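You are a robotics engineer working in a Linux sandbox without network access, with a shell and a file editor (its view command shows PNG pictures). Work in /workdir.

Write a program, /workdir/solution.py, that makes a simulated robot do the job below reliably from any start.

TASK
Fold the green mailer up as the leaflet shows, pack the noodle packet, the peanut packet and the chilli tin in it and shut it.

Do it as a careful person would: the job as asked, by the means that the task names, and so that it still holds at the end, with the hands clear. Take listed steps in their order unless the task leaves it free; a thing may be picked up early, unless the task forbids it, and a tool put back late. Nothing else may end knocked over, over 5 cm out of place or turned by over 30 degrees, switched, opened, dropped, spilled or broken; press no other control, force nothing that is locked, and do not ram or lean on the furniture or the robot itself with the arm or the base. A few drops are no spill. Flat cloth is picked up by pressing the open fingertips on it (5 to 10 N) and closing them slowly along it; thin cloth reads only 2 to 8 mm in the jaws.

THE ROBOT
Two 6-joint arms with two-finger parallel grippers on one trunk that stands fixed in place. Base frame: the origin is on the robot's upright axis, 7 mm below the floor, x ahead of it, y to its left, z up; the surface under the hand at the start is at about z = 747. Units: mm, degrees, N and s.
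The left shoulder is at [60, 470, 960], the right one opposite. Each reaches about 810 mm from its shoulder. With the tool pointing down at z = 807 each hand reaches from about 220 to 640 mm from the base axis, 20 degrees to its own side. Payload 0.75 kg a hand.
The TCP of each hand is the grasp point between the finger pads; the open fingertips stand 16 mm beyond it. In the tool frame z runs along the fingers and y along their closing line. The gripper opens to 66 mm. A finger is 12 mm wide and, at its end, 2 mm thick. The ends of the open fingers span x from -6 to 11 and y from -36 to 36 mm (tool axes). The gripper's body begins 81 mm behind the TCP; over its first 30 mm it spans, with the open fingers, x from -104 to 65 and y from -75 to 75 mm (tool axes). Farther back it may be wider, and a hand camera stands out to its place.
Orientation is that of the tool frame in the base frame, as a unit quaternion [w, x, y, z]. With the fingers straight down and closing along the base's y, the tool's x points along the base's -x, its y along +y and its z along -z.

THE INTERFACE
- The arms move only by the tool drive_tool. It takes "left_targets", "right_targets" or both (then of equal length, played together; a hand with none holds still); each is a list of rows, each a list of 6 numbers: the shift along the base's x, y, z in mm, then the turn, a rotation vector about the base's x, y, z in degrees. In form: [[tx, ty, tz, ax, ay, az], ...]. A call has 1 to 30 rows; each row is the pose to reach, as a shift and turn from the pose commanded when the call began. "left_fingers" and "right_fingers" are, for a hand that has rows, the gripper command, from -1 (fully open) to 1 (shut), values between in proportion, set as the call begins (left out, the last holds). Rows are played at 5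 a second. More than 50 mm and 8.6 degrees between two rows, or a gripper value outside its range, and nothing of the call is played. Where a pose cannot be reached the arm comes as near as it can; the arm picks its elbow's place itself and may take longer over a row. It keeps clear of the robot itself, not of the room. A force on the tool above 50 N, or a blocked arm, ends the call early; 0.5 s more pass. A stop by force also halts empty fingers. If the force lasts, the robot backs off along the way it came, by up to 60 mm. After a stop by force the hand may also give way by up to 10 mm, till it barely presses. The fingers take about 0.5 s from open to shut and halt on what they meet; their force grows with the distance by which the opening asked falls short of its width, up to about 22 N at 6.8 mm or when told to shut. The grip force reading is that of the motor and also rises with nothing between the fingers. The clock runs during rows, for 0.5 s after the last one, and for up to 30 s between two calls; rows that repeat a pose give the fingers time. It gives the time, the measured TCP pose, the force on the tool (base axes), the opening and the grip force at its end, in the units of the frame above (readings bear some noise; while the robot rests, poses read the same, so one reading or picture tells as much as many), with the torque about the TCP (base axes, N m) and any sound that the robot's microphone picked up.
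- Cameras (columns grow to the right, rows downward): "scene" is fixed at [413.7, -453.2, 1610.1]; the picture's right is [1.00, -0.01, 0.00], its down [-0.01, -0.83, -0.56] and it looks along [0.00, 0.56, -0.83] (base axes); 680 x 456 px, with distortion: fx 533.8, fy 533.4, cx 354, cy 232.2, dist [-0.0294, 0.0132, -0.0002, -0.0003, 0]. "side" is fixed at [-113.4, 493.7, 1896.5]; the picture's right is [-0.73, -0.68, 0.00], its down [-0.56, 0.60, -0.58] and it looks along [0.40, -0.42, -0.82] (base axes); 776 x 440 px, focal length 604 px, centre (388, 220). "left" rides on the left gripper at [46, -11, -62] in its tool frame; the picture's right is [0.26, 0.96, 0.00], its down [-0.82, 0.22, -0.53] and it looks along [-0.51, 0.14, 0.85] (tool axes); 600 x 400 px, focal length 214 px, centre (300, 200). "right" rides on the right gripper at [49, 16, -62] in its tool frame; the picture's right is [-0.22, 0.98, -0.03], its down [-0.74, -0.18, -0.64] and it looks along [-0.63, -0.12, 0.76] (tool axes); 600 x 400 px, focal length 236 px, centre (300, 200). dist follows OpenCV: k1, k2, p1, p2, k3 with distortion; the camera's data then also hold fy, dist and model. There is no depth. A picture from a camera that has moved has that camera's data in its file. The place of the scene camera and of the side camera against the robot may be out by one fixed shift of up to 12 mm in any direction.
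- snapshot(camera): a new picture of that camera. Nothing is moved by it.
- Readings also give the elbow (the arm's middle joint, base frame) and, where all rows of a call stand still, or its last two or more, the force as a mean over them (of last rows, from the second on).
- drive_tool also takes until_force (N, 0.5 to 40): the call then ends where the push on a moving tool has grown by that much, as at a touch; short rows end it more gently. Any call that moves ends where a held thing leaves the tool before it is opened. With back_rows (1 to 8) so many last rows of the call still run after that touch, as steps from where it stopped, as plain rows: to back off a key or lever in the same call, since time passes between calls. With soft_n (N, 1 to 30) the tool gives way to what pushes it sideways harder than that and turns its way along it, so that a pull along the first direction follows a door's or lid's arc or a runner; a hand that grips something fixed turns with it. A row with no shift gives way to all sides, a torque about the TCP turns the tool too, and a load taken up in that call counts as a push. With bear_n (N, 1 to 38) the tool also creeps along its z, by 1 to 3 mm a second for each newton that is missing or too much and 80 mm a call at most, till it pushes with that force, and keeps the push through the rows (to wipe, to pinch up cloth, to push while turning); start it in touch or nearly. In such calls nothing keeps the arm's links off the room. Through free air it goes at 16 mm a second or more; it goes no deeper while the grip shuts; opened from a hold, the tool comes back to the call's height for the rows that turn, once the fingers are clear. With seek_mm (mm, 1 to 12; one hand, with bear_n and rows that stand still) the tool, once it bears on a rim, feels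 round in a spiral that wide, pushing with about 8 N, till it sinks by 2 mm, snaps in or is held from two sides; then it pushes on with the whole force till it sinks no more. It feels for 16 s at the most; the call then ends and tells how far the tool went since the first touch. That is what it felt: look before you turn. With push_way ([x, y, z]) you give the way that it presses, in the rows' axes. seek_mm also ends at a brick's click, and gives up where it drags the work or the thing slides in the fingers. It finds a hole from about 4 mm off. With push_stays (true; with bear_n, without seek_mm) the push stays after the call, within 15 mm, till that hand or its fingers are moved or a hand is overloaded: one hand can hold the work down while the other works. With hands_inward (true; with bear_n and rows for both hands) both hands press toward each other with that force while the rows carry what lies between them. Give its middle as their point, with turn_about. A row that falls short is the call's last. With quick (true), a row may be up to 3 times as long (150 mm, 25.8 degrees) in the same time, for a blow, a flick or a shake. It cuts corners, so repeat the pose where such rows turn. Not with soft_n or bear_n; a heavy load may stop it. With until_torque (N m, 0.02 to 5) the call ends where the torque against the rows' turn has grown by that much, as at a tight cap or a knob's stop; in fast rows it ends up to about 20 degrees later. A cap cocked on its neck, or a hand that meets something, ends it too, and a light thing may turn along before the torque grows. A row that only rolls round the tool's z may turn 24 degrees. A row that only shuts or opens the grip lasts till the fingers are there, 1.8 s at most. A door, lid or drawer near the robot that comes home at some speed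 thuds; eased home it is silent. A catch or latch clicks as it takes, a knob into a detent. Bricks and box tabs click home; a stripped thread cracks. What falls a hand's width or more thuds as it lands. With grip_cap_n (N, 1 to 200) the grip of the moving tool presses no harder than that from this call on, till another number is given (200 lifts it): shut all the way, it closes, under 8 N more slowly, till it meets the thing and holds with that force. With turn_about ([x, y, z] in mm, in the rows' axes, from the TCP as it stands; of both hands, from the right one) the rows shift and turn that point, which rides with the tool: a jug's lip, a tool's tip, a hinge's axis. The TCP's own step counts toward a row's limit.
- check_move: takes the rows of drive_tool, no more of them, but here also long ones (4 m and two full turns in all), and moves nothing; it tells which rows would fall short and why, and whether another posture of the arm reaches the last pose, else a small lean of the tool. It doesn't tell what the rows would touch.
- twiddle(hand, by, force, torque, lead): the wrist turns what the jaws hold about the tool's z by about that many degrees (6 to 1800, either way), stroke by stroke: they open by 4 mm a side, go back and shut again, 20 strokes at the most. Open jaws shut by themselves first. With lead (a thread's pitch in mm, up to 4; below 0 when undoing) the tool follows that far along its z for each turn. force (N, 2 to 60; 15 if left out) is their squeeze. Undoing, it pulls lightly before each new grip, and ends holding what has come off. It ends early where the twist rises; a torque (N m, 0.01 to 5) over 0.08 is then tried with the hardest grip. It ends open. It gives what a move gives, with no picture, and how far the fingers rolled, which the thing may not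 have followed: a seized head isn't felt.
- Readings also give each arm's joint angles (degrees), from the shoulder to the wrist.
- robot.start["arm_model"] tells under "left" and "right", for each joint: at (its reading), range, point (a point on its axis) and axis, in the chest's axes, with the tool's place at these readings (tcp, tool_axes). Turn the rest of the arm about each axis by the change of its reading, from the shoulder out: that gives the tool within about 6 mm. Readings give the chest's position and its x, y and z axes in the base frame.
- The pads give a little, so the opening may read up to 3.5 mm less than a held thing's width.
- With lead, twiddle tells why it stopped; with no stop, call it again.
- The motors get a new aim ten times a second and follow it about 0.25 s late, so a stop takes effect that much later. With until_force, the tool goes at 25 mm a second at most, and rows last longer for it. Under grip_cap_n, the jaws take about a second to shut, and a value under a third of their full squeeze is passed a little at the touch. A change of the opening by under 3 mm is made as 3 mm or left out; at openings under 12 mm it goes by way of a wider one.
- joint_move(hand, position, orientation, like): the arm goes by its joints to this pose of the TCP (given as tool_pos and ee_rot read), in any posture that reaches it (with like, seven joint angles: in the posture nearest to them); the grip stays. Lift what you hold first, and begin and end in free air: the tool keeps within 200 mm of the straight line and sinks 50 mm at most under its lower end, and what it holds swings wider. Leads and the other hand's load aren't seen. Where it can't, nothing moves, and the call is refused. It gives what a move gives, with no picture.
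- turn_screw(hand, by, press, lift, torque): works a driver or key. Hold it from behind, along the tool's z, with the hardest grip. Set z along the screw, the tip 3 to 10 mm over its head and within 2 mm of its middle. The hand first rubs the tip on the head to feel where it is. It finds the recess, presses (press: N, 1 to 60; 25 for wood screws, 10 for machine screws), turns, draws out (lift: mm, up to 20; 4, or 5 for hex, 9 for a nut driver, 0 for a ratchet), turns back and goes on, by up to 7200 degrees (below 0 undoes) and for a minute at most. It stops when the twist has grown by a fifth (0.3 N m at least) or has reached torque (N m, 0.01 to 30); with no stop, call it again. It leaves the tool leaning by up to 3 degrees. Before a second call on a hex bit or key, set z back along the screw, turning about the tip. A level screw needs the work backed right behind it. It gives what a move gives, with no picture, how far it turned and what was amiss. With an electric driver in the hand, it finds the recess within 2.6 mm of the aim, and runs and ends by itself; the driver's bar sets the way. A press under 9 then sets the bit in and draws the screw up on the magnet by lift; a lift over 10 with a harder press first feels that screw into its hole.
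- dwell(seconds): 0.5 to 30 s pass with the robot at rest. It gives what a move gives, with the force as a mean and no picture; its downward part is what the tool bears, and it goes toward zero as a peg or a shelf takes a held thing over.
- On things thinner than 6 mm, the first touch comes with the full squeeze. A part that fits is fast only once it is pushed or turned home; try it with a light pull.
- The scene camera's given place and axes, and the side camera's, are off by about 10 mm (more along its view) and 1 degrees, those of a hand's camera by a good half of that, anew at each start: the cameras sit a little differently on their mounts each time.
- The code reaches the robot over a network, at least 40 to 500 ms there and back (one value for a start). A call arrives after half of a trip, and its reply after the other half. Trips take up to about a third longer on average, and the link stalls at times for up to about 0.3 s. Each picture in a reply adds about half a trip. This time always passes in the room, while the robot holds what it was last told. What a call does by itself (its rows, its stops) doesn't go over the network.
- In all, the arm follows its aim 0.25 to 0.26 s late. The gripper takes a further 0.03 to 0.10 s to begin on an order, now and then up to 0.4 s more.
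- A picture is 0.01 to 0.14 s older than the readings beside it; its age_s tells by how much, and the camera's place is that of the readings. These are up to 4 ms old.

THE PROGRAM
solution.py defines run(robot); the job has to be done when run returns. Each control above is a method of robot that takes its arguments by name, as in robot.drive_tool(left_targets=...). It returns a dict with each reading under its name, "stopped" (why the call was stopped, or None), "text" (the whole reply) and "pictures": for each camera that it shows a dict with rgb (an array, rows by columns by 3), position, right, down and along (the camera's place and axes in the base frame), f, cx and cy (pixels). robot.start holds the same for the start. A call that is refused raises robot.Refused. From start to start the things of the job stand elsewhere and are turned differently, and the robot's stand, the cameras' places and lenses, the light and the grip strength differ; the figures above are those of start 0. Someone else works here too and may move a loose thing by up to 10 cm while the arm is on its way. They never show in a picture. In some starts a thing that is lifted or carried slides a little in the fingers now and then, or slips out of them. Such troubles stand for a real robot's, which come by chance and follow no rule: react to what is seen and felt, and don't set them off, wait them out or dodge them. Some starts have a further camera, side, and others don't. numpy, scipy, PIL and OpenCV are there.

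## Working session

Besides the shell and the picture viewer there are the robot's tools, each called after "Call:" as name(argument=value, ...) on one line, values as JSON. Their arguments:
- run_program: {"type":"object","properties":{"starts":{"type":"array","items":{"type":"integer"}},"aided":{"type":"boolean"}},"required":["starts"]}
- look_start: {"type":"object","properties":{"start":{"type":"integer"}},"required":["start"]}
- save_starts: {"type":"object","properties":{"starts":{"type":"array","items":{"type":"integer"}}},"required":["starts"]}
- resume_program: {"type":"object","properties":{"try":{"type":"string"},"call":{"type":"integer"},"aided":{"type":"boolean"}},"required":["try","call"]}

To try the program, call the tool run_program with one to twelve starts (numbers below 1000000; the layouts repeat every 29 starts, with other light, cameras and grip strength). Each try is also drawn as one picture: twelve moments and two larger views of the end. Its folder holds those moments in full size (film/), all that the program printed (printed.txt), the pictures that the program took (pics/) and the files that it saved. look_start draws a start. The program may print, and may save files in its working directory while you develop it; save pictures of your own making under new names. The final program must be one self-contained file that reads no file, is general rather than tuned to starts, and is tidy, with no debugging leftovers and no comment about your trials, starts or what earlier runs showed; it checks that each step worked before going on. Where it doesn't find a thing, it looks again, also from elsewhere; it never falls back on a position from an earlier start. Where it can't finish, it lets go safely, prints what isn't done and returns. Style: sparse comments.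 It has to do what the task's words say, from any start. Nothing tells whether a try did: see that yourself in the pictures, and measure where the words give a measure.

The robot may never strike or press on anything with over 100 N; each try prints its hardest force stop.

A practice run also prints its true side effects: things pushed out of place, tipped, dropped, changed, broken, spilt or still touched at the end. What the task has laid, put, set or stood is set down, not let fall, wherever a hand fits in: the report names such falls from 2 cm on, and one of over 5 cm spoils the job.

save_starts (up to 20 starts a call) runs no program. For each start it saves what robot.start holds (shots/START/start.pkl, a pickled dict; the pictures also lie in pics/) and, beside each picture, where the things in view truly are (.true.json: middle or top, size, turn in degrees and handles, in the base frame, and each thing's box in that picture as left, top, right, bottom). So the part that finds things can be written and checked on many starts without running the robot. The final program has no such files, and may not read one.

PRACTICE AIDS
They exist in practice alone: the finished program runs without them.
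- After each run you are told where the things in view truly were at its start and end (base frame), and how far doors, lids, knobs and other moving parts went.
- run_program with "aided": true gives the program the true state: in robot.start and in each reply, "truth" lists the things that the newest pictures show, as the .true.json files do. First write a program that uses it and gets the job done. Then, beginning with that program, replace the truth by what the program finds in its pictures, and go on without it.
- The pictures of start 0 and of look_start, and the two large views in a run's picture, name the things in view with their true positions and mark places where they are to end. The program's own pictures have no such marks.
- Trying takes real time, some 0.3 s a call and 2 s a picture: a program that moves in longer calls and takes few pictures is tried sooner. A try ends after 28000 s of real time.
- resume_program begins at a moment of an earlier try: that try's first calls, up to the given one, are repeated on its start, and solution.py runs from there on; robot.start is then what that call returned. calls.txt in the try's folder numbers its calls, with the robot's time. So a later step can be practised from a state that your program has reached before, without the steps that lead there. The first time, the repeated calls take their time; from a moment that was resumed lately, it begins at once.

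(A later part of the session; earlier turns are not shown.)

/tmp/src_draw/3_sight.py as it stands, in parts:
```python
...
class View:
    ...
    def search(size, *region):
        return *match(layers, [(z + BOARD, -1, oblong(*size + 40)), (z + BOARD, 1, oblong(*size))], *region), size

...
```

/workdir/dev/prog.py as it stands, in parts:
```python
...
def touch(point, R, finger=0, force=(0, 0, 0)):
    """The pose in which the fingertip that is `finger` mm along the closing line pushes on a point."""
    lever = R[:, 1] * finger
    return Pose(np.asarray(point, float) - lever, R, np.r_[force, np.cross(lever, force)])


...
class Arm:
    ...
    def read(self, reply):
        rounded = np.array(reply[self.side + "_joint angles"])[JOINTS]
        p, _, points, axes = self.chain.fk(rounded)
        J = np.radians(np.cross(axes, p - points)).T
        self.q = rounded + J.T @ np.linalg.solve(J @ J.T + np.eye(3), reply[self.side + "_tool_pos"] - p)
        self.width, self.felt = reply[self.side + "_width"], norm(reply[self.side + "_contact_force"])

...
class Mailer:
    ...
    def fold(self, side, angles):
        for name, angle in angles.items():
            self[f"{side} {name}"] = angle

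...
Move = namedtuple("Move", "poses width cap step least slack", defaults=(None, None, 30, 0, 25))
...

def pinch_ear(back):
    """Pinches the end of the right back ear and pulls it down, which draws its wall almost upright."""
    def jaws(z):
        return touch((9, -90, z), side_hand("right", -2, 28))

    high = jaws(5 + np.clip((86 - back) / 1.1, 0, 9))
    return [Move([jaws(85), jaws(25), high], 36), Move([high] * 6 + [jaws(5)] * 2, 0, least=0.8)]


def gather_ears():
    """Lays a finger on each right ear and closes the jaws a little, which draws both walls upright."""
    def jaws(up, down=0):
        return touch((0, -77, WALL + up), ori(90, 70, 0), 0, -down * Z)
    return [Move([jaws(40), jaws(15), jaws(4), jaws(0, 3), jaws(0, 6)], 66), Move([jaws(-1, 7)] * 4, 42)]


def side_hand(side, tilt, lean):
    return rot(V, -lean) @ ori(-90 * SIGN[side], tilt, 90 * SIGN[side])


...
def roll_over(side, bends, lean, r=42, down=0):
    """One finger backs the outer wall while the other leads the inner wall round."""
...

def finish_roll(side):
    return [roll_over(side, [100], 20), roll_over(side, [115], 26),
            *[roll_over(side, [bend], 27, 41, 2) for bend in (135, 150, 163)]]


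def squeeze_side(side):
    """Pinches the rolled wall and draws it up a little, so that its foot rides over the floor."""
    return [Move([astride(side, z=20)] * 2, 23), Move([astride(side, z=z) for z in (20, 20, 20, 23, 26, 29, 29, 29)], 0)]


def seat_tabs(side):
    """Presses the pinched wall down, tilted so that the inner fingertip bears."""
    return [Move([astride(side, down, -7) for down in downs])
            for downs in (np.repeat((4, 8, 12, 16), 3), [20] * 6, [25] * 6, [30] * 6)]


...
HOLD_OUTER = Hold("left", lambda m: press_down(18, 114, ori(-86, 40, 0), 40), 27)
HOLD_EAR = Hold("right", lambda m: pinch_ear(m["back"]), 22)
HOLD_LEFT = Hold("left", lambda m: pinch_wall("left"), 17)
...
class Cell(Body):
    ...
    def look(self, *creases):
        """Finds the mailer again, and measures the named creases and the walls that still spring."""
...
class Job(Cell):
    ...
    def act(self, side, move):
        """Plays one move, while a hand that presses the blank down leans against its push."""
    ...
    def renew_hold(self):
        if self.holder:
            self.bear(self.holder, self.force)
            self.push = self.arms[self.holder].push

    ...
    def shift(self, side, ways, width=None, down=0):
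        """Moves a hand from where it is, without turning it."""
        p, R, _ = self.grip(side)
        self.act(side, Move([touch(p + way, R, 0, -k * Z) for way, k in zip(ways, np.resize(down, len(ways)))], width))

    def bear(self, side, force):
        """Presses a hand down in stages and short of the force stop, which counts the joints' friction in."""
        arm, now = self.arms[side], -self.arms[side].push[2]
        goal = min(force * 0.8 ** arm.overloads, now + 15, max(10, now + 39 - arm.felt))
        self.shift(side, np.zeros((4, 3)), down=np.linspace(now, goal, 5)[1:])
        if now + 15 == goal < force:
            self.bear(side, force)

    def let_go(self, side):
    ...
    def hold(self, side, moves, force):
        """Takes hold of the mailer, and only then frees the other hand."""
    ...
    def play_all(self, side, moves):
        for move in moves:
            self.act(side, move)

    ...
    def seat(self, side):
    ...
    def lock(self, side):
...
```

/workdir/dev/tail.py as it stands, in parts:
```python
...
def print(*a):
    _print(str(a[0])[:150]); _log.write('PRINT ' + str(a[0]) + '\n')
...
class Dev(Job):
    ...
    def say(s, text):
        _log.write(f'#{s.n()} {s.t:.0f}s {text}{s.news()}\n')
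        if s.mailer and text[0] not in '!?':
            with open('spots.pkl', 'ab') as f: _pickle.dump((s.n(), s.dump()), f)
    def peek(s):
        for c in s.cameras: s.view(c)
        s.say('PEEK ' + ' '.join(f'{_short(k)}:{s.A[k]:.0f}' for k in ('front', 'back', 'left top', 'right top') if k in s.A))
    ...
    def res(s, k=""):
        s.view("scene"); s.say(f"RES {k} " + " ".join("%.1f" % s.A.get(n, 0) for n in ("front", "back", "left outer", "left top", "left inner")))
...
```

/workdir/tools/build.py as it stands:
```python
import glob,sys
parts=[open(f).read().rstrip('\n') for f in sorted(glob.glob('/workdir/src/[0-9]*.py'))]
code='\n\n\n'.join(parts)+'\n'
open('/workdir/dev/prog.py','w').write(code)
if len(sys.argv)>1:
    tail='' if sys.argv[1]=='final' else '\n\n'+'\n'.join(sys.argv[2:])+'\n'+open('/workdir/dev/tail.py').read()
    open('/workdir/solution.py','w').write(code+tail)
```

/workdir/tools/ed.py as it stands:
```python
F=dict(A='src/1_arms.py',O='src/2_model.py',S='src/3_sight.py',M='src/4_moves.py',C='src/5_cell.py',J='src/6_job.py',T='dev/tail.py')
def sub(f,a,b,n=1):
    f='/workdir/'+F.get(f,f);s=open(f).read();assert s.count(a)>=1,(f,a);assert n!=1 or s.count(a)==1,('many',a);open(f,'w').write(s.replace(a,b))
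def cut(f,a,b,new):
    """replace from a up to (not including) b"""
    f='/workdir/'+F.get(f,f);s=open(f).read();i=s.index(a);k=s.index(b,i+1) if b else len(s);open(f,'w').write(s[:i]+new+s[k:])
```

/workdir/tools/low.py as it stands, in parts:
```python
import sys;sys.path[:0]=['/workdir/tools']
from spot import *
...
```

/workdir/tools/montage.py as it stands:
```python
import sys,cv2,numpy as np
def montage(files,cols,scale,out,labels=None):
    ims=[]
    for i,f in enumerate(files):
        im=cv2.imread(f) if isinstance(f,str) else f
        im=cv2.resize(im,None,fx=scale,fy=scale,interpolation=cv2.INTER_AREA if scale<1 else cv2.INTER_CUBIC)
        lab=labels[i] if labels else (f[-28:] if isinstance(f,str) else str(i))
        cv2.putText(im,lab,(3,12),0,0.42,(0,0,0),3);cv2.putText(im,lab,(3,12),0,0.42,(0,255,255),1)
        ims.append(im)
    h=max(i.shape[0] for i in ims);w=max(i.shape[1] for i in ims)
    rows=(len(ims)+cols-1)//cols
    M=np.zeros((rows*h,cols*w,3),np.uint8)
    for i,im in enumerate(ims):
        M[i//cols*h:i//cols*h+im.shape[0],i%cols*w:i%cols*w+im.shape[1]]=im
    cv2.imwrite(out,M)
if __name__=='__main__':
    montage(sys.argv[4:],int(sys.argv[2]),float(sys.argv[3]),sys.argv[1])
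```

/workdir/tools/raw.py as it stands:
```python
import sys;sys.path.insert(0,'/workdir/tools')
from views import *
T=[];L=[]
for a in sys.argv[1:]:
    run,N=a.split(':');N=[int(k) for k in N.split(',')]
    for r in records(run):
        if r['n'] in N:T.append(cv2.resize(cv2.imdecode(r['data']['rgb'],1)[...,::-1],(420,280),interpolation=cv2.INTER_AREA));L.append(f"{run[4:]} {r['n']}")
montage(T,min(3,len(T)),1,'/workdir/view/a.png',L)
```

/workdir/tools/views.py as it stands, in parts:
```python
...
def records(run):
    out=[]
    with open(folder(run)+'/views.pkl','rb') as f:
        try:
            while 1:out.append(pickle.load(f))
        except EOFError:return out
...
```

Call:
resume_program(try="144_start5", call=360, aided=true)

```text
start 5: the program ran to its end; ended at 618 s after 37 calls; force stops 0; side effects: kit box right front ear is still touched; kit box right back ear is still touched; picture: runs/146_start5/film.png
truly, at the start (base frame, mm): green mailer middle [383.0, -274.0, 749.0], turned -59.0 degrees; noodle packet middle [352.0, 73.0, 764.0], turned -56.0 degrees; green mailer inside top [386.0, -272.0, 750.0], turned -59.0 degrees; peanut packet middle [461.0, 92.0, 763.0], turned -143.0 degrees; chilli tin middle [570.0, 63.0, 764.0], turned -34.0 degrees; green mailer right back ear middle [516.0, -329.0, 749.0], turned to 0.0 degrees (shut 90.0, open 0.0); green mailer back wall middle [459.0, -229.0, 749.0], turned to -0.0 degrees (shut 90.0, open 0.0); green mailer right outer wall middle [447.0, -381.0, 749.0], turned to -0.0 degrees (shut 90.0, open 0.0); green mailer right wall top middle [464.0, -411.0, 749.0], turned to 0.0 degrees (shut 90.0, open 0.0); green mailer right lid wing middle [587.0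, -275.0, 749.0], turned to 0.0 degrees (shut 90.0, open 0.0); small goods board middle [470.0, 64.0, 751.0], turned -107.0 degrees; green mailer lid middle [533.0, -185.0, 749.0], turned to -0.0 degrees (shut 90.0, open 0.0); green mailer right inner wall middle [482.0, -441.0, 749.0], turned to 0.0 degrees (shut 90.0, open 0.0); green mailer right front ear middle [367.0, -417.0, 749.0], turned to -0.0 degrees (shut 90.0, open 0.0); green mailer front wall middle [307.0, -318.0, 749.0], turned to 0.0 degrees (shut 90.0, open 0.0); green mailer left back ear middle [399.0, -131.0, 749.0], turned to 0.0 degrees (shut 90.0, open 0.0)
truly, at the end (base frame, mm): green mailer middle [331.0, -146.0, 749.0], turned -88.0 degrees; noodle packet middle [352.0, 74.0, 764.0], turned -56.0 degrees; peanut packet middle [461.0, 93.0, 763.0], turned -143.0 degrees; chilli tin middle [570.0, 63.0, 764.0], turned -34.0 degrees; green mailer left inner wall middle [328.0, -43.0, 814.0], turned to 70.9 degrees (shut 90.0, open 0.0); green mailer right front ear middle [303.0, -236.0, 778.0], turned to 91.8 degrees (shut 90.0, open 0.0); green mailer right back ear middle [369.0, -235.0, 782.0], turned to 89.6 degrees (shut 90.0, open 0.0); green mailer left wall top middle [327.0, -13.0, 801.0], turned to 39.8 degrees (shut 90.0, open 0.0); green mailer left front ear middle [297.0, -57.0, 778.0], turned to 89.5 degrees (shut 90.0, open 0.0); green mailer left back ear middle [364.0, -56.0, 782.0], turned to 92.7 degrees (shut 90.0, open 0.0); green mailer right outer wall middle [335.0, -271.0, 751.0], turned to 4.4 degrees (shut 90.0, open 0.0); green mailer left outer wall middle [327.0, -33.0, 773.0], turned to 51.1 degrees (shut 90.0, open 0.0); green mailer left lid wing middle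 [399.0, -38.0, 866.0], turned to 1.0 degrees (shut 90.0, open 0.0); green mailer right lid wing middle [405.0, -249.0, 866.0], turned to 3.1 degrees (shut 90.0, open 0.0); green mailer right wall top middle [336.0, -305.0, 754.0], turned to 0.0 degrees (shut 90.0, open 0.0); green mailer front wall middle [275.0, -148.0, 780.0], turned to 91.8 degrees (shut 90.0, open 0.0)
truly, parts that move: green mailer right back ear turns from 90 (shut) to 0 (open) degrees: 0 at the start, 0 to 94.9 on the way, 89.6 at the end; green mailer back wall turns from 90 (shut) to 0 (open) degrees: -0 at the start, -0 to 84.8 on the way, 82.6 at the end; green mailer right outer wall turns from 90 (shut) to 0 (open) degrees: -0 at the start, -0 to 4.4 on the way, 4.4 at the end; green mailer right wall top turns from 90 (shut) to 0 (open) degrees: 0 at the start, 0 to 0 on the way, 0 at the end; green mailer right lid wing turns from 90 (shut) to 0 (open) degrees: 0 at the start, 0 to 3.1 on the way, 3.1 at the end; green mailer lid turns from 90 (shut) to 0 (open) degrees: -0 at the start, -0.3 to -0 on the way, -0.3 at the end; green mailer right inner wall turns from 90 (shut) to 0 (open) degrees: 0 at the start, 0 to 0 on the way, 0 at the end; green mailer right front ear turns from 90 (shut) to 0 (open) degrees: -0 at the start, -0 to 96.3 on the way, 91.8 at the end
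STUCK step 4: the tabs did not click
marks 0:0 1:49 2:147 3:186 4:360 sim 618 real 92
```

```bash
cd /workdir && cat runs/146_start5/log.txt | cut -c1-250
```

```text
#360 567s STEP 4 locking the left side
#361 567s RES before 81.3 84.8 90.3 61.7 118.0
#362 569s   l(-4,92,21) e(0,1,-2) L(-2,3,-2) w8
#363 570s   r(7,-87,6) e(1,0,1) L(-3,-2,-5) w2
#364 572s   r(-22,-115,84) e(0,1,-1) L(-6,-5,5) w28 M=333,-146,749,1,0
#366 572s look (332,-147,749,1) d(2,2,0,0) err(0,0,0,0) front:86/82
#367 572s RES left holds 81.5 84.4 90.3 61.6 118.0
#368 578s ! refused
#372 591s   go5 r(-1,-77,103) e(-1,0,0) L(1,1,-2) w28 front=82
#373 594s   r(0,-76,66) e(0,1,3) L(1,1,-15) w66 Rfe=96
#374 594s RES laid 81.8 84.4 90.3 61.6 118.0
#375 595s   l(-5,88,19) e(-2,-2,-1) L(0,1,-0) w23 Ltop=60 Linner=109
#376 595s RES loose 82.6 84.4 89.4 59.6 108.8
#377 597s   r(-2,-76,62) e(-2,1,-0) L(1,0,-10) w42 Rbe=90 Rfe=93 front=91
#378 597s RES gathered 91.4 84.4 89.4 59.4 108.7
#382 597s PEEK front:91 back:83 Ltop:59 Rtop:0 back=83
#383 600s   l(-5,90,23) e(-2,-1,-6) L(-1,3,4) w8 Rfe=96 Linner=118
#384 600s RES squeezed 91.4 82.7 90.3 61.5 118.2 M=333,-147,751,1,1
#385 603s   l(-6,91,19) e(-3,1,-8) L(-1,2,-13) w9 M=332,-147,749,1,0 Rfe=94 Ltop=62
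#386 605s   l(-5,91,18) e(-2,1,-9) L(0,0,-18) w10
#387 606s   l(-5,91,16) e(-2,1,-11) L(-3,6,-18) w9
#388 608s   l(-5,91,16) e(-2,1,-11) L(-3,6,-24) w9 F32 Ltop=64 Linner=115
#389 610s   l(-7,91,14) e(-1,-1,-2) L(-1,3,3) w9
#390 610s   l(-7,92,15) e(0,1,1) L(0,-1,-0) w26 Ltop=62 Linner=110
#392 610s look (331,-147,749,1) d(-1,-1,0,0) err(0,0,0,1) front:86/91 back:86/83
#393 612s   l(-3,93,82) e(0,2,-4) L(-1,1,4) w26 Lbe=88 Louter=52 Ltop=40 Linner=71
#394 614s   l(-2,90,85) e(1,0,-1) L(-2,3,1) w0
#395 617s   l(-6,91,81) e(-3,1,-5) L(0,1,2) w0 Lbe=93
#396 618s   l(-4,92,83) e(-1,2,-3) L(1,-2,-1) w26
PRINT STUCK step 4: the tabs did not click
PRINT marks 0:0 1:49 2:147 3:186 4:360 sim 618 real 92
```

```bash
cd /workdir && python3 tools/raw.py 146_start5:379,380,381,382
```

```text
(no output)
```

View /workdir/view/a.png

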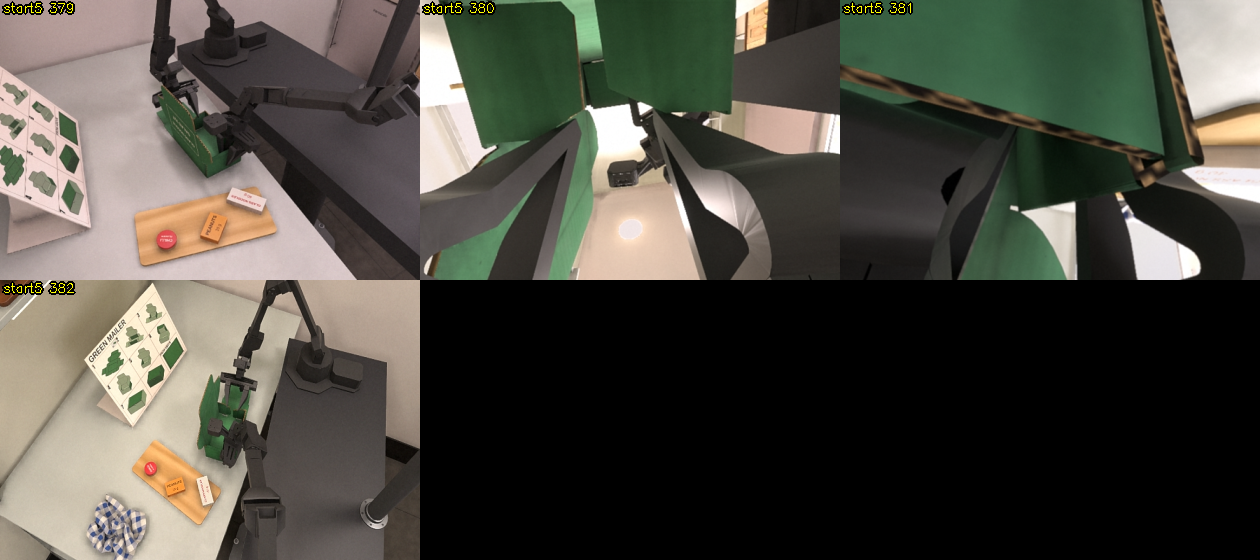

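```bash
cd /workdir && grep -h "PRINT" runs/140_start2/log.txt runs/140_start5/log.txt runs/140_start22/log.txt | cut -c1-160; for r in 140 142; do for d in runs/${r}_start*; do python3 - "$d" <<'EOF'
import sys,re
d=sys.argv[1];L=open(d+'/log.txt').read().split('\n')
try:i=next(k for k,l in enumerate(L) if 'STEP 3' in l)
except StopIteration:sys.exit()
j=max(k for k in range(i) if re.search(r'front=1[3-6]\d',L[k]))
print(d[5:],re.sub(r'^#\d+ \d+s +','',L[j])[:110],'|',re.findall(r'front:\S+',L[i-1]))
EOF
done; done
```

```text
PRINT folding the right wing: the fingers lost their hold
PRINT folding the right front ear: stopped in row 12 (right hand): the force on the tool passed its limit at 60 N (the readings are from after the stop); the co
PRINT STUCK step 3: the mailer does not look as it should
PRINT marks 0:0 1:54 2:123 3:162 sim 368 real 588
PRINT folding the left back ear: the right hand does not reach [ 394. -315.  753.]
PRINT folding the left front ear: stopped in row 9 (right hand): the force on the tool passed its limit at 50 N (the readings are from after the stop); the comm
PRINT folding the left front ear: stopped in row 12 (right hand): the force on the tool passed its limit at 50 N (the readings are from after the stop); the com
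PRINT folding the left front ear: stopped in row 11 (right hand): the force on the tool passed its limit at 50 N (the readings are from after the stop); the com
PRINT locking the left side: the right hand does not reach [ 345. -308.  753.]
PRINT locking the left side: the right hand does not reach [ 349. -304.  755.]
PRINT locking the left side: the right hand does not reach [ 354. -306.  755.]
PRINT locking the left side: the right hand does not reach [ 357. -306.  755.]
PRINT STUCK step 4: the left side does not lock
PRINT marks 0:0 1:49 2:154 3:182 4:411 sim 750 real 1416
PRINT folding the right wing: stopped in row 17 (right hand): the force on the tool passed its limit at 50 N (the readings are from after the stop); the command
PRINT folding the right wing: stopped in row 16 (right hand): the force on the tool passed its limit at 52 N (the readings are from after the stop); the command
PRINT folding the right wing: stopped in row 16 (right hand): the force on the tool passed its limit at 50 N (the readings are from after the stop); the command
PRINT folding the right wing: the fingers lost their hold
PRINT STUCK step 1: the right wing does not stay folded
PRINT marks 0:0 1:51 sim 193 real 231
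140_start0 r(0,31,37) e(3,1,6) L(10,6,-18) w34 M=385,-94,749,-2,0 front=144 Lfe=-26 Rfe=-10 | ['front:81/80']
140_start1 r(0,32,32) e(3,2,1) L(5,-1,-10) w34 front=150 Rfe=-33 Lfe=-40 | ['front:85/83']
140_start10 r(-2,29,34) e(1,-1,3) L(8,3,-16) w34 Lfe=-30 front=146 Rfe=-17 | ['front:82/82']
140_start11 r(0,30,34) e(3,0,3) L(10,6,-17) w34 front=148 Rfe=-23 Lfe=-35 | ['front:83/82']
140_start12 r(0,28,29) e(3,-2,-2) L(5,1,-9) w34 front=153 Lfe=-46 Rfe=-46 | ['front:75/85']
140_start13 r(1,32,32) e(4,2,0) L(4,-1,-7) w34 front=150 Rfe=-32 Lfe=-35 | ['front:85/84']
140_start15 r(1,31,37) e(4,1,6) L(4,-1,-14) w34 front=144 Rfe=-11 Lfe=-28 | ['front:75/80']
140_start2 r(4,30,31) e(7,0,-1) L(2,-3,-7) w34 front=153 Rfe=-47 Lfe=-47 | ['front:86/86']
140_start3 r(-2,29,30) e(1,-1,-1) L(6,1,-15) w34 front=152 Lfe=-39 Rfe=-39 | ['front:85/84']
140_start5 r(-2,30,30) e(1,0,-1) L(1,-3,-5) w34 Rfe=-39 front=151 Lfe=-40 | ['front:85/84']
140_start7 r(-1,30,33) e(2,0,1) L(5,-1,-11) w34 front=149 Rfe=-27 Lfe=-35 | ['front:84/83']
142_start14 r(-2,30,33) e(3,0,0) L(4,-1,-6) w34 front=150 Lfe=-35 Rfe=-30 | ['front:83/83']
142_start16 r(-3,30,33) e(1,0,-0) L(1,-3,-7) w34 front=148 Rfe=-27 Lfe=-34 | ['front:91/83']
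142_start17 r(-2,29,32) e(2,-1,-1) L(0,-4,-4) w34 Lfe=-37 front=150 Rfe=-36 | ['front:80/84']
142_start18 r(-3,31,36) e(2,1,3) L(7,2,-13) w34 front=143 Lfe=-30 Rfe=-9 | ['front:80/80']
142_start19 r(0,32,38) e(5,2,5) L(8,4,-16) w35 front=142 Lfe=-23 Rfe=-7 | ['front:80/80']
142_start21 r(-2,30,34) e(2,0,1) L(6,1,-8) w34 front=148 Rfe=-24 Lfe=-32 | ['front:82/82']
142_start22 r(1,31,36) e(6,1,3) L(-3,-2,-6) w33 M=464,-178,732,24,0 Lfe=-28 front=145 Rfe=-18 | ['front:74/82']
142_start23 r(-1,30,33) e(3,0,0) L(3,-1,-8) w33 Rfe=-27 front=148 Lfe=-27 | ['front:83/82']
142_start5 r(-3,29,32) e(1,-1,-1) L(0,-2,-4) w32 Rfe=-28 front=149 Lfe=-40 | ['front:84/82']
142_start6 r(-1,30,34) e(3,0,0) L(3,-2,-5) w34 front=148 Lfe=-32 Rfe=-26 | ['front:85/82']
142_start9 r(-1,31,36) e(3,1,3) L(5,0,-11) w34 front=146 Lfe=-28 Rfe=-19 | ['front:84/81']
```

```bash
cd /workdir && cat > tools/rollseq.py <<'EOF'
import sys,glob,re
for r in sys.argv[1:]:
  for d in sorted(glob.glob(f'/workdir/runs/{r}'+('' if '_' in r else '_*'))):
    A={};o={4:[],5:[]};step=0;done={}
    for l in open(d+'/log.txt'):
        m=re.search(r'STEP (\d)',l)
        if m:step=int(m[1])
        new=dict(re.findall(r' (\w+)=(-?\d+)(?=\s)',l))
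        for k,v in new.items():A[k]=int(v)
        if step not in(4,5) or done.get(step):continue
        S='L' if step==4 else 'R'
        if (S+'top' in new or S+'inner' in new) and A.get(S+'top',0)>30:o[step].append(f"{A.get(S+'top')}/{A.get(S+'inner',0)}")
        if re.search('! click',l):o[step].append('CL');done[step]=1
        if 'PRINT' in l and o[step]:o[step].append('FAIL');done[step]=1
    for k in o:
        if o[k]:print(d.split('/')[-1],'LR'[k-4],' '.join(o[k]))
EOF
python3 tools/rollseq.py 142 140_start0 140_start1 140_start7
```

```text
142_start14 L 59/12 78/15 88/18 88/35 92/49 95/60 95/66 82/85 69/111 76/104 76/102 85/94 CL
142_start14 R 64/13 84/13 99/10 99/31 99/39 99/51 99/55 99/60 89/75 75/106 82/99 CL
142_start17 L 54/13 75/16 81/25 86/39 90/47 90/60 92/71 85/82 70/110 76/105 76/102 90/90 CL
142_start17 R 66/12 84/12 99/10 99/32 99/40 99/54 99/60 92/72 81/88 81/85 69/110 81/99 CL
142_start18 L 59/13 59/9 73/20 63/51 61/70 61/83 58/96 55/110 59/120 63/117 66/114 60/108 37/70 FAIL
142_start19 L 58/13 75/16 69/40 69/71 69/85 69/97 69/102 69/111 75/105 80/100 CL
142_start19 R 64/13 82/13 98/9 98/29 98/38 98/55 98/62 70/110 78/103 CL
142_start21 L 63/12 63/8 74/17 74/35 69/59 69/74 66/88 66/101 66/106 66/115 66/112 68/112 63/105 40/67 FAIL
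142_start23 L 43/13 36/8 71/21 71/32 71/36 68/72 68/88 66/100 66/105 66/114 69/111 63/105 40/66 FAIL
142_start5 L 62/12 60/7 71/22 71/39 67/69 65/86 65/100 65/102 63/106 63/118 63/115 60/111 40/69 FAIL
142_start6 L 58/12 78/12 88/20 90/46 90/51 94/59 94/67 90/74 75/106 81/100 CL
142_start6 R 62/13 82/13 99/9 99/29 99/35 99/54 99/60 83/84 83/82 69/111 76/104 79/100 84/96 CL
142_start9 L 58/12 76/15 78/34 84/54 88/54 93/63 93/69 87/79 70/111 76/105 76/102 83/96 CL
142_start9 R 65/11 83/11 99/11 99/32 99/41 99/54 99/60 71/109 79/101 CL
140_start0 L 57/13 78/13 74/29 71/58 76/66 81/73 86/80 69/111 76/104 79/101 CL
140_start0 R 60/11 83/11 98/11 98/43 98/54 98/61 98/63 72/108 80/100 CL
140_start1 L 61/13 75/18 86/24 90/46 90/60 93/70 76/95 83/84 71/109 78/103 94/86 CL
140_start1 R 64/13 82/13 98/13 98/30 98/36 98/56 98/61 85/81 87/78 72/109 80/101 CL
140_start7 L 58/13 77/15 85/20 89/36 94/45 99/53 99/60 99/63 78/92 68/112 75/105 78/102 93/86 CL
140_start7 R 61/12 83/12 98/10 98/31 98/38 98/54 98/60 82/86 87/78 69/111 77/103 80/101 CL
```

```bash
cd /workdir && cat > dev/t.py <<'EOF'
def TRY(j):
    j.peek()
    for lean, u in ((28, 5), (36, 9), (36, 5), (43, 9), (43, 5), (43, 12), (20, 3), (28, 9)):
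        def jaws(z): return touch((u, -90, z), side_hand("right", -2, lean))
        j.bear("right", 0); j.shift("right", [5 * Z, 20 * Z], 36); j.holder = None; j.look()
        for m in (Move([jaws(25), jaws(11)], 36), Move([jaws(11)] * 6 + [jaws(5)] * 2, 0)): j.act("right", m)
        j.bear("right", 15)
        j.say(f"TEST lean {lean} u {u}"); j.peek()
EOF
python3 tools/build.py dev "RESUME=('142_start5',4,336)" "$(cat dev/t.py)"
```

```text
(no output)
```

Call:
resume_program(try="146_start5", call=336, aided=true)

```text
start 5: the program ran to its end; ended at 595 s after 100 calls; force stops 0; side effects: kit box is still touched; kit box right back ear is still touched; picture: runs/147_start5/film.png
truly, at the start (base frame, mm): green mailer middle [383.0, -274.0, 749.0], turned -59.0 degrees; noodle packet middle [352.0, 73.0, 764.0], turned -56.0 degrees; green mailer inside top [386.0, -272.0, 750.0], turned -59.0 degrees; peanut packet middle [461.0, 92.0, 763.0], turned -143.0 degrees; chilli tin middle [570.0, 63.0, 764.0], turned -34.0 degrees; green mailer right back ear middle [516.0, -329.0, 749.0], turned to 0.0 degrees (shut 90.0, open 0.0); green mailer back wall middle [459.0, -229.0, 749.0], turned to -0.0 degrees (shut 90.0, open 0.0); green mailer right outer wall middle [447.0, -381.0, 749.0], turned to -0.0 degrees (shut 90.0, open 0.0); green mailer right wall top middle [464.0, -411.0, 749.0], turned to 0.0 degrees (shut 90.0, open 0.0); green mailer right lid wing middle [587.0, -275.0, 749.0], turned to 0.0 degrees (shut 90.0, open 0.0); small goods board middle [470.0, 64.0, 751.0], turned -107.0 degrees; green mailer lid middle [533.0, -185.0, 749.0], turned to -0.0 degrees (shut 90.0, open 0.0); green mailer right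 inner wall middle [482.0, -441.0, 749.0], turned to 0.0 degrees (shut 90.0, open 0.0); green mailer right front ear middle [367.0, -417.0, 749.0], turned to -0.0 degrees (shut 90.0, open 0.0); green mailer front wall middle [307.0, -318.0, 749.0], turned to 0.0 degrees (shut 90.0, open 0.0); green mailer left back ear middle [399.0, -131.0, 749.0], turned to 0.0 degrees (shut 90.0, open 0.0)
truly, at the end (base frame, mm): green mailer middle [346.0, -216.0, 749.0], turned -84.0 degrees; noodle packet middle [352.0, 74.0, 764.0], turned -56.0 degrees; green mailer inside top [350.0, -215.0, 750.0], turned -84.0 degrees; peanut packet middle [461.0, 93.0, 763.0], turned -143.0 degrees; chilli tin middle [570.0, 63.0, 764.0], turned -34.0 degrees; green mailer right back ear middle [389.0, -300.0, 780.0], turned to 92.6 degrees (shut 90.0, open 0.0); green mailer right outer wall middle [360.0, -340.0, 749.0], turned to 0.0 degrees (shut 90.0, open 0.0); green mailer right front ear middle [318.0, -308.0, 783.0], turned to 92.8 degrees (shut 90.0, open 0.0); green mailer right wall top middle [364.0, -375.0, 749.0], turned to 0.0 degrees (shut 90.0, open 0.0); green mailer back wall middle [404.0, -209.0, 780.0], turned to 85.9 degrees (shut 90.0, open 0.0); green mailer right inner wall middle [367.0, -409.0, 749.0], turned to 0.0 degrees (shut 90.0, open 0.0); green mailer front wall middle [283.0, -223.0, 779.0], turned to 78.1 degrees (shut 90.0, open 0.0); green mailer right lid wing middle [422.0, -313.0, 867.0], turned to 3.1 degrees (shut 90.0, open 0.0); green mailer lid middle [412.0, -209.0, 866.0], turned to -1.4 degrees (shut 90.0, open 0.0); green mailer left back ear middle [369.0, -124.0, 780.0], turned to 92.4 degrees (shut 90.0, open 0.0); green mailer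 left front ear middle [298.0, -131.0, 783.0], turned to 91.2 degrees (shut 90.0, open 0.0)
truly, parts that move: green mailer right back ear turns from 90 (shut) to 0 (open) degrees: 0 at the start, -21.1 to 172 on the way, 92.6 at the end; green mailer back wall turns from 90 (shut) to 0 (open) degrees: -0 at the start, -0 to 89 on the way, 85.9 at the end; green mailer right outer wall turns from 90 (shut) to 0 (open) degrees: -0 at the start, -0.1 to 0.2 on the way, 0 at the end; green mailer right wall top turns from 90 (shut) to 0 (open) degrees: 0 at the start, 0 to 0 on the way, 0 at the end; green mailer right lid wing turns from 90 (shut) to 0 (open) degrees: 0 at the start, -9.4 to 56 on the way, 3.1 at the end; green mailer lid turns from 90 (shut) to 0 (open) degrees: -0 at the start, -5.8 to 2.5 on the way, -1.4 at the end; green mailer right inner wall turns from 90 (shut) to 0 (open) degrees: 0 at the start, 0 to 0 on the way, 0 at the end; green mailer right front ear turns from 90 (shut) to 0 (open) degrees: -0 at the start, -27.8 to 172 on the way, 92.8 at the end
marks 0:0 1:49 2:147 3:186 4:336 5:436 sim 594 real 159
```

```bash
cd /workdir && grep -B2 -A1 "TEST\|PRINT" runs/147_start5/log.txt | cut -c1-150
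```

```text
#347 530s   r(6,-90,5) e(1,0,0) L(-4,-2,-3) w2 M=335,-215,749,5,0 Rbe=91 back=86 Rfe=92
#348 531s   r(6,-90,5) e(0,0,-1) L(-4,-2,-14) w2
#348 531s TEST lean 28 u 5
#352 531s PEEK front:79 back:87 Ltop:1 Rtop:0
--
#359 539s   r(9,-89,6) e(0,1,1) L(8,3,-16) w2 back=87
#360 540s   r(9,-89,5) e(0,0,-1) L(1,0,-21) w2
#360 540s TEST lean 36 u 9
#364 540s PEEK front:79 back:87 Ltop:1 Rtop:0
--
#371 547s   r(7,-90,6) e(2,0,1) L(-10,-4,8) w2 M=338,-213,749,6,0 back=86
#372 548s   r(7,-90,5) e(0,0,-0) L(-2,-1,-20) w2
#372 548s TEST lean 36 u 5
#376 548s PEEK front:79 back:87 Ltop:1 Rtop:0
--
#383 556s   r(10,-89,7) e(1,1,2) L(4,1,-11) w2 M=340,-214,749,6,0 back=86
#384 557s   r(10,-89,6) e(0,0,-1) L(1,0,-21) w2
#384 557s TEST lean 43 u 9
#388 557s PEEK front:79 back:87 Ltop:1 Rtop:0
--
#395 564s   r(5,-88,7) e(0,2,2) L(6,1,-8) w2 back=86
#396 566s   r(5,-88,6) e(0,0,-0) L(1,0,-21) w2
#396 566s TEST lean 43 u 5
#400 566s PEEK front:78 back:87 Ltop:1 Rtop:0
--
#407 572s   r(13,-89,8) e(1,1,3) L(3,1,-5) w2 back=85
#408 574s   r(13,-89,6) e(-1,-1,-2) L(1,0,-22) w2 M=342,-214,749,7,0 back=87
#408 574s TEST lean 43 u 12
#412 574s PEEK front:78 back:87 Ltop:1 Rtop:0
--
#419 583s   r(1,-89,4) e(-2,1,-1) L(-1,-1,2) w2 M=343,-215,749,6,0 back=87
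#420 584s   r(1,-89,4) e(0,0,-1) L(-1,0,-18) w2 lid=-3
#420 584s TEST lean 20 u 3
#424 584s PEEK front:78 back:87 Ltop:1 Rtop:0
--
#431 593s   r(8,-90,5) e(-1,0,0) L(1,0,-3) w2 M=346,-216,749,6,0 back=86
#432 594s   r(8,-90,5) e(0,0,-1) L(-3,-1,-13) w2
#432 594s TEST lean 28 u 9
#436 594s PEEK front:78 back:86 Ltop:1 Rtop:0
PRINT marks 0:0 1:49 2:147 3:186 4:336 5:436 sim 594 real 159
```

```bash
cd /workdir && python3 tools/raw.py 147_start5:338,398,422,397,399,400; head -8 runs/147_start5/log.txt
```

```text
#336 522s STEP 4 locking the left side
#340 522s PEEK front:79 back:86 Ltop:1 Rtop:0
#341 524s   r(8,-93,6) e(1,1,1) L(0,0,-3) w2
#342 526s   r(8,-92,25) e(0,1,-0) L(-20,-10,14) w36 back=81
#345 526s look (332,-215,749,4) d(1,1,0,1) err(0,0,0,0)
#346 528s   r(5,-89,10) e(0,1,-1) L(10,4,-3) w36
#347 530s   r(6,-90,5) e(1,0,0) L(-4,-2,-3) w2 M=335,-215,749,5,0 Rbe=91 back=86 Rfe=92
#348 531s   r(6,-90,5) e(0,0,-1) L(-4,-2,-14) w2
```

View /workdir/view/a.png

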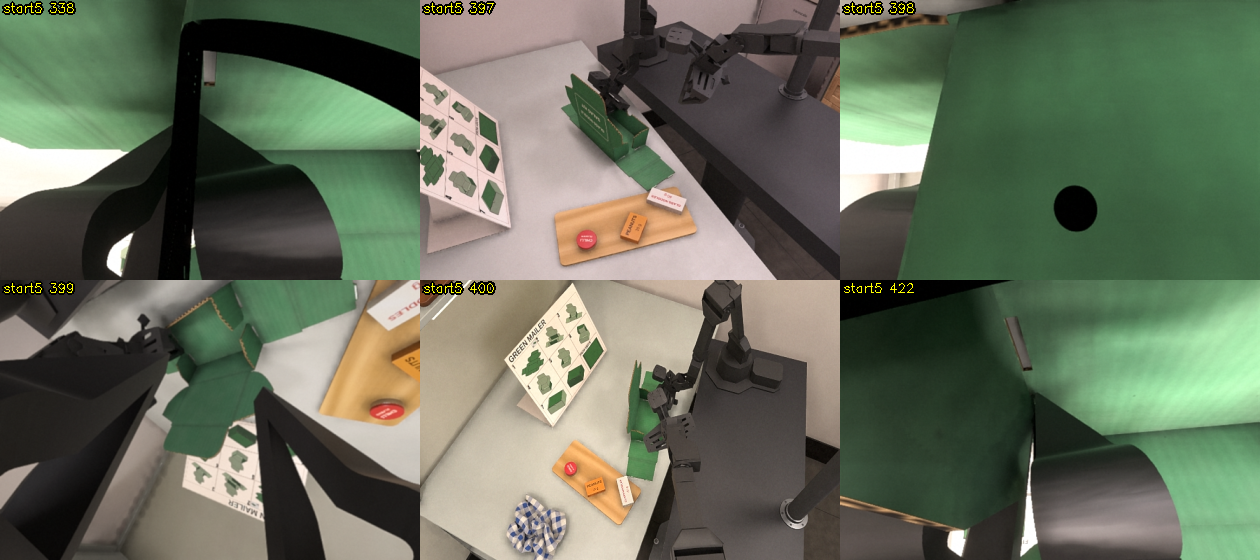

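```bash
cd /workdir && cat > /tmp/e1.py <<'EOF'
import sys; sys.path.insert(0,'/workdir/tools')
from ed import *
cut('M','def gather_ears():','def side_hand(','')
cut('M','def finish_roll(side):','def squeeze_side','''def finish_roll(side):
    """On the way the inner finger presses beside the top strip, which creases it and pushes the ears down."""
    return [roll_over(side, [95], 20), roll_over(side, [100], 24, 24, 5), roll_over(side, [105] * 4, 26, 11, 14),
            roll_over(side, [120], 26, 26, 5), *[roll_over(side, [bend], 27, 41, 2) for bend in (135, 150, 163)]]


''')
EOF
python3 /tmp/e1.py && cat > dev/t.py <<'EOF'
def TRY(j):
    j.clicks = 0
    for m in finish_roll("left") + squeeze_side("left"):
        j.act("left", m); j.res()
    j.mailer.fold("left", {"top": 81, "inner": 99}); j.mailer["back"] = j.mailer["front"] = 86
    j.seat("left"); j.res("seated")
    j.hold("left", None, 12); j.res("end")
EOF
python3 tools/build.py dev "RESUME=('142_start5',4,352)" "$(cat dev/t.py)"
```

```text
(no output)
```

Call:
resume_program(try="146_start5", call=352, aided=true)

```text
start 5: the program ran to its end; ended at 589 s after 30 calls; force stops 0; side effects: kit box is still touched; kit box right back ear is still touched; picture: runs/148_start5/film.png
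truly, at the start (base frame, mm): green mailer middle [383.0, -274.0, 749.0], turned -59.0 degrees; noodle packet middle [352.0, 73.0, 764.0], turned -56.0 degrees; green mailer inside top [386.0, -272.0, 750.0], turned -59.0 degrees; peanut packet middle [461.0, 92.0, 763.0], turned -143.0 degrees; chilli tin middle [570.0, 63.0, 764.0], turned -34.0 degrees; green mailer right back ear middle [516.0, -329.0, 749.0], turned to 0.0 degrees (shut 90.0, open 0.0); green mailer back wall middle [459.0, -229.0, 749.0], turned to -0.0 degrees (shut 90.0, open 0.0); green mailer right outer wall middle [447.0, -381.0, 749.0], turned to -0.0 degrees (shut 90.0, open 0.0); green mailer right wall top middle [464.0, -411.0, 749.0], turned to 0.0 degrees (shut 90.0, open 0.0); green mailer right lid wing middle [587.0, -275.0, 749.0], turned to 0.0 degrees (shut 90.0, open 0.0); small goods board middle [470.0, 64.0, 751.0], turned -107.0 degrees; green mailer lid middle [533.0, -185.0, 749.0], turned to -0.0 degrees (shut 90.0, open 0.0); green mailer right inner wall middle [482.0, -441.0, 749.0], turned to 0.0 degrees (shut 90.0, open 0.0); green mailer right front ear middle [367.0, -417.0, 749.0], turned to -0.0 degrees (shut 90.0, open 0.0); green mailer front wall middle [307.0, -318.0, 749.0], turned to 0.0 degrees (shut 90.0, open 0.0); green mailer left back ear middle [399.0, -131.0, 749.0], turned to 0.0 degrees (shut 90.0, open 0.0)
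truly, at the end (base frame, mm): green mailer middle [331.0, -148.0, 749.0], turned -90.0 degrees; noodle packet middle [352.0, 74.0, 764.0], turned -56.0 degrees; green mailer inside top [335.0, -148.0, 750.0], turned -90.0 degrees; peanut packet middle [461.0, 93.0, 763.0], turned -143.0 degrees; chilli tin middle [570.0, 63.0, 764.0], turned -34.0 degrees; green mailer right back ear middle [366.0, -236.0, 781.0], turned to 93.7 degrees (shut 90.0, open 0.0); green mailer left inner wall middle [331.0, -42.0, 815.0], turned to 69.3 degrees (shut 90.0, open 0.0); green mailer right front ear middle [296.0, -236.0, 782.0], turned to 92.8 degrees (shut 90.0, open 0.0); green mailer right outer wall middle [332.0, -272.0, 751.0], turned to 4.4 degrees (shut 90.0, open 0.0); green mailer left wall top middle [331.0, -14.0, 800.0], turned to 38.4 degrees (shut 90.0, open 0.0); green mailer left front ear middle [295.0, -56.0, 782.0], turned to 85.9 degrees (shut 90.0, open 0.0); green mailer right wall top middle [332.0, -307.0, 754.0], turned to 0.0 degrees (shut 90.0, open 0.0); green mailer left lid wing middle [398.0, -42.0, 866.0], turned to 1.0 degrees (shut 90.0, open 0.0); green mailer left back ear middle [365.0, -57.0, 781.0], turned to 89.5 degrees (shut 90.0, open 0.0); green mailer left outer wall middle [331.0, -34.0, 773.0], turned to 50.0 degrees (shut 90.0, open 0.0); green mailer back wall middle [391.0, -147.0, 780.0], turned to 84.7 degrees (shut 90.0, open 0.0)
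truly, parts that move: green mailer right back ear turns from 90 (shut) to 0 (open) degrees: 0 at the start, 0 to 94 on the way, 93.7 at the end; green mailer back wall turns from 90 (shut) to 0 (open) degrees: -0 at the start, -0 to 85.7 on the way, 84.7 at the end; green mailer right outer wall turns from 90 (shut) to 0 (open) degrees: -0 at the start, -0 to 20.3 on the way, 4.4 at the end; green mailer right wall top turns from 90 (shut) to 0 (open) degrees: 0 at the start, 0 to 0 on the way, 0 at the end; green mailer right lid wing turns from 90 (shut) to 0 (open) degrees: 0 at the start, 0 to 3.1 on the way, 3.1 at the end; green mailer lid turns from 90 (shut) to 0 (open) degrees: -0 at the start, -0.4 to -0 on the way, -0.4 at the end; green mailer right inner wall turns from 90 (shut) to 0 (open) degrees: 0 at the start, 0 to 0 on the way, 0 at the end; green mailer right front ear turns from 90 (shut) to 0 (open) degrees: -0 at the start, -0 to 92.9 on the way, 92.8 at the end
STUCK step 4: the tabs did not click
marks 0:0 1:49 2:147 3:186 4:352 sim 589 real 96
```

```bash
cd /workdir && cat runs/148_start5/log.txt | cut -c1-150
```

```text
#352 552s STEP 4 locking the left side
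#353 554s   l(15,72,51) e(8,1,6) L(-4,5,-2) w66 Lbe=96 Ltop=68 Lfe=97 Linner=19
#354 554s RES  78.4 84.8 90.8 68.4 19.1
#355 556s   l(8,82,49) e(3,2,-4) L(-9,15,2) w40 Lbe=93 Louter=88 Ltop=71 Lfe=92 Linner=43
#356 556s RES  78.4 84.8 88.1 71.3 42.7
#357 559s   l(5,89,51) e(2,3,-9) L(-39,68,12) w24 Ltop=67 Lfe=89 Linner=78
#358 559s RES  78.4 84.8 88.1 66.6 77.6
#359 562s   l(1,83,38) e(-3,3,-9) L(3,-5,-4) w36 Linner=76
#360 562s RES  78.4 84.8 87.8 64.8 75.6
#361 564s   l(4,78,29) e(0,2,-2) L(0,-1,-3) w41
#362 564s RES  79.7 84.8 87.9 65.3 75.5
#363 565s   l(5,82,25) e(3,2,-2) L(1,-2,-1) w30 Linner=89
#364 565s RES  79.9 84.8 89.1 65.4 89.4
#365 566s   l(5,86,23) e(4,2,-1) L(-2,1,-1) w20 Lbe=90 Ltop=64 Linner=102
#366 566s RES  80.2 84.8 89.2 64.4 101.6
#367 568s   l(-4,87,23) e(-1,-3,3) L(1,-1,-0) w24
#368 568s RES  80.5 84.8 89.2 62.7 102.8
#369 570s   l(-4,91,25) e(-1,1,-4) L(1,-2,2) w8 Louter=90 Ltop=62 Linner=118
#370 570s RES  81.3 84.8 90.3 62.0 117.7
#371 574s   l(-4,92,22) e(-1,2,-5) L(2,-4,-18) w10
#372 575s   l(-3,92,22) e(0,2,-5) L(3,-5,-23) w10 F31
#373 577s   l(-3,92,22) e(0,2,-5) L(2,-5,-28) w10 F34
#374 579s   l(-3,92,15) e(0,2,-12) L(-2,4,-24) w10 F33 front=82 Ltop=64 Linner=115
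#375 581s   l(-4,91,19) e(-1,-1,3) L(5,-10,-6) w9 M=331,-148,751,0,1
#376 582s   l(-3,90,17) e(1,-1,-1) L(-2,4,3) w26 M=331,-148,749,0,0 Ltop=59 Linner=110
#378 582s look (331,-148,749,-0) d(1,0,0,-0) err(1,0,0,1) front:86/82
#379 584s   l(-4,91,84) e(-1,0,-2) L(2,-3,-1) w26 Louter=51 Ltop=38 Linner=70
#380 585s   l(-4,90,87) e(-1,-1,1) L(1,-1,0) w0
#381 588s   l(-4,92,83) e(-1,1,-3) L(0,0,2) w0 Louter=49 Lfe=86
#382 589s   l(-3,91,86) e(0,0,0) L(2,-3,-3) w26
PRINT STUCK step 4: the tabs did not click
PRINT marks 0:0 1:49 2:147 3:186 4:352 sim 589 real 96
```

```bash
cd /workdir && sed -n 1,25p tools/views.py; cat > /tmp/f.py <<'EOF'
import sys;sys.path.insert(0,'/workdir/tools')
from views import *
for run in sys.argv[1:]:
    for key in ('front','back'):
        o=[];last=None
        for r in records(run):
            v=r['A'].get(key)
            if v and v>60 and v!=last:o.append(f"{r['n']}:{v:.1f}");last=v
            if r['A'].get('left top',0)>50:break
        print(run,key,' '.join(o))
EOF
python3 /tmp/f.py 142_start5 142_start21 142_start14 140_start3; grep -n "CREASE\|STEP" runs/142_start5/log.txt | cut -d: -f2 | tr '\n' ';' | cut -c1-700
```

```text
"""access to the pictures and states that a dev run kept"""
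import os;os.environ['OMP_NUM_THREADS']=os.environ['OPENBLAS_NUM_THREADS']='1'
import sys,pickle,glob;sys.path[:0]=['/workdir/tools','/workdir/dev']
from prog import *
from montage import montage
np.set_printoptions(precision=1,suppress=True,linewidth=200)
class Mock:
    class Refused(Exception):pass
    def __init__(s,st):s.start=st
def folder(run):return glob.glob(f'/workdir/runs/{run}'+('' if '_' in run else '_*'))[0]
def records(run):
    out=[]
    with open(folder(run)+'/views.pkl','rb') as f:
        try:
            while 1:out.append(pickle.load(f))
        except EOFError:return out
def unpack(t):
    k,v=t
    return Block(*v) if k=='Block' else Pose(*v) if k=='Pose' else Mailer(v) if k=='Mailer' else {a:unpack(b) for a,b in v.items()} if k=='dict' else v
def job(run,mark=None,cls=Job):
    st,marks=pickle.load(open(folder(run)+'/marks.pkl','rb'));j=cls(Mock(st));d=marks[max(marks) if mark is None else mark][1]
    j.__dict__.update({k:unpack(v) for k,v in d[0].items()})
    for h,a in j.arms.items():a.__dict__.update({k:unpack(v) for k,v in d[1][h].items()})
    for k,c in j.cameras.items():c.fix[:]=d[2][k]['fix'][1];c.cast=d[2][k]['cast'][1];j.first[k].place()
    return j
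142_start5 front 184:82.5 202:76.8 224:79.9 244:79.8 250:79.4 260:79.3 267:79.0 273:78.8 287:78.5 322:79.7 328:79.5 334:79.4 343:78.4
142_start5 back 144:80.5 158:81.0 162:77.5 171:78.3 184:78.2 193:74.0 211:77.9 237:86.3 250:86.2 267:86.0 273:85.9 281:86.0 287:85.9 293:86.1 307:85.9 313:85.8 314:85.9 328:85.8 334:85.7 343:85.5 351:84.8
142_start21 front 159:81.9 176:77.3 196:79.7 222:79.6 237:79.5 252:76.1 258:76.0 264:75.9 293:79.9 305:79.7 314:78.5
142_start21 back 121:78.9 132:76.9 136:76.7 145:78.5 168:72.4 186:76.7 209:87.9 237:87.8 243:87.7 252:87.8 299:87.9 314:87.7
142_start14 front 145:83.1 163:77.3 183:81.3 196:81.2 221:79.1 241:82.5 247:82.4 256:81.9 277:83.6
142_start14 back 109:82.1 118:79.6 122:81.2 131:81.6 155:74.9 173:80.1 183:80.0 196:89.8 247:89.9 256:89.7
140_start3 front 150:84.4 168:79.0 188:81.7 199:81.6 226:79.2 246:82.0 252:81.9 258:81.8 268:81.7 287:83.8
140_start3 back 122:80.3 150:79.5 160:74.6 178:77.7 199:87.3 258:87.2 268:87.0 287:87.1
#0 0s STEP 0 finding the things M=383,-274,749,31,0 noodle=352,73,764,-56,0 peanut=461,92,763,-143,0 chilli=570,63,764,-34,0 small =470,64,751,-107,0;#49 65s STEP 1 raising the back wall;#49 65s CREASE right wing;#92 140s CREASE back;#121 188s CREASE back;#147 225s STEP 2 raising the front wall;#147 225s CREASE front;#186 297s STEP 3 folding the ears in;#186 297s CREASE right back ear;#196 314s CREASE right front ear;#204 330s CREASE right back ear;#213 343s CREASE right front ear;#226 363s CREASE left back ear;#263 423s CREASE left front ear;#283 457s CREASE left back ear;#303 482s CREASE left front ear;#324 508s STEP 4 locking the left side;
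```

```bash
cd /workdir && cat > /tmp/e1.py <<'EOF'
import sys; sys.path.insert(0,'/workdir/tools')
from ed import *
cut('M','def finish_roll(side):','def squeeze_side','''def finish_roll(side):
    return [roll_over(side, [100], 20), roll_over(side, [115], 26),
            *[roll_over(side, [bend], 27, 41, 2) for bend in (135, 150, 163)]]


''')
cut('M','def pinch_ear(back):','def side_hand(','''def pinch_ear(end, wall, goal):
    """Pinches the end of a right ear and pulls it down, which draws its wall upright."""
    def jaws(z):
        return touch((9 * end, -90, z), side_hand("right", -2, 24 + 4 * end))

    high = jaws(5 + np.clip((goal - wall) / 1.1, 0, 11))
    return [Move([jaws(85), jaws(25), high], 36), Move([high] * 6 + [jaws(5)] * 2, 0, least=0.8)]


''')
sub('M','pinch_ear(m["back"])','pinch_ear(1, m["back"], 86)')
EOF
python3 /tmp/e1.py && cat > dev/t.py <<'EOF'
def TRY(j):
    j.mailer.fold("left", {"top": 81, "inner": 99}); j.mailer["back"] = 86; j.mailer["front"] = 82
    j.clicks = 0
    j.res("before")
    j.hold("left", None, 8); j.peek()
    j.play_all("right", pinch_ear(-1, 78, 90)); j.bear("right", 15); j.peek()
    for m in seat_tabs("left"): j.act("left", m); j.res()
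    j.renew_hold()
    j.let_go("right"); j.peek()
    j.lock("right"); j.peek()
    j.clicks = 0
    j.say("DONE")
EOF
python3 tools/build.py dev "RESUME=('142_start5',4,360)" "$(cat dev/t.py)"
```

```text
(no output)
```

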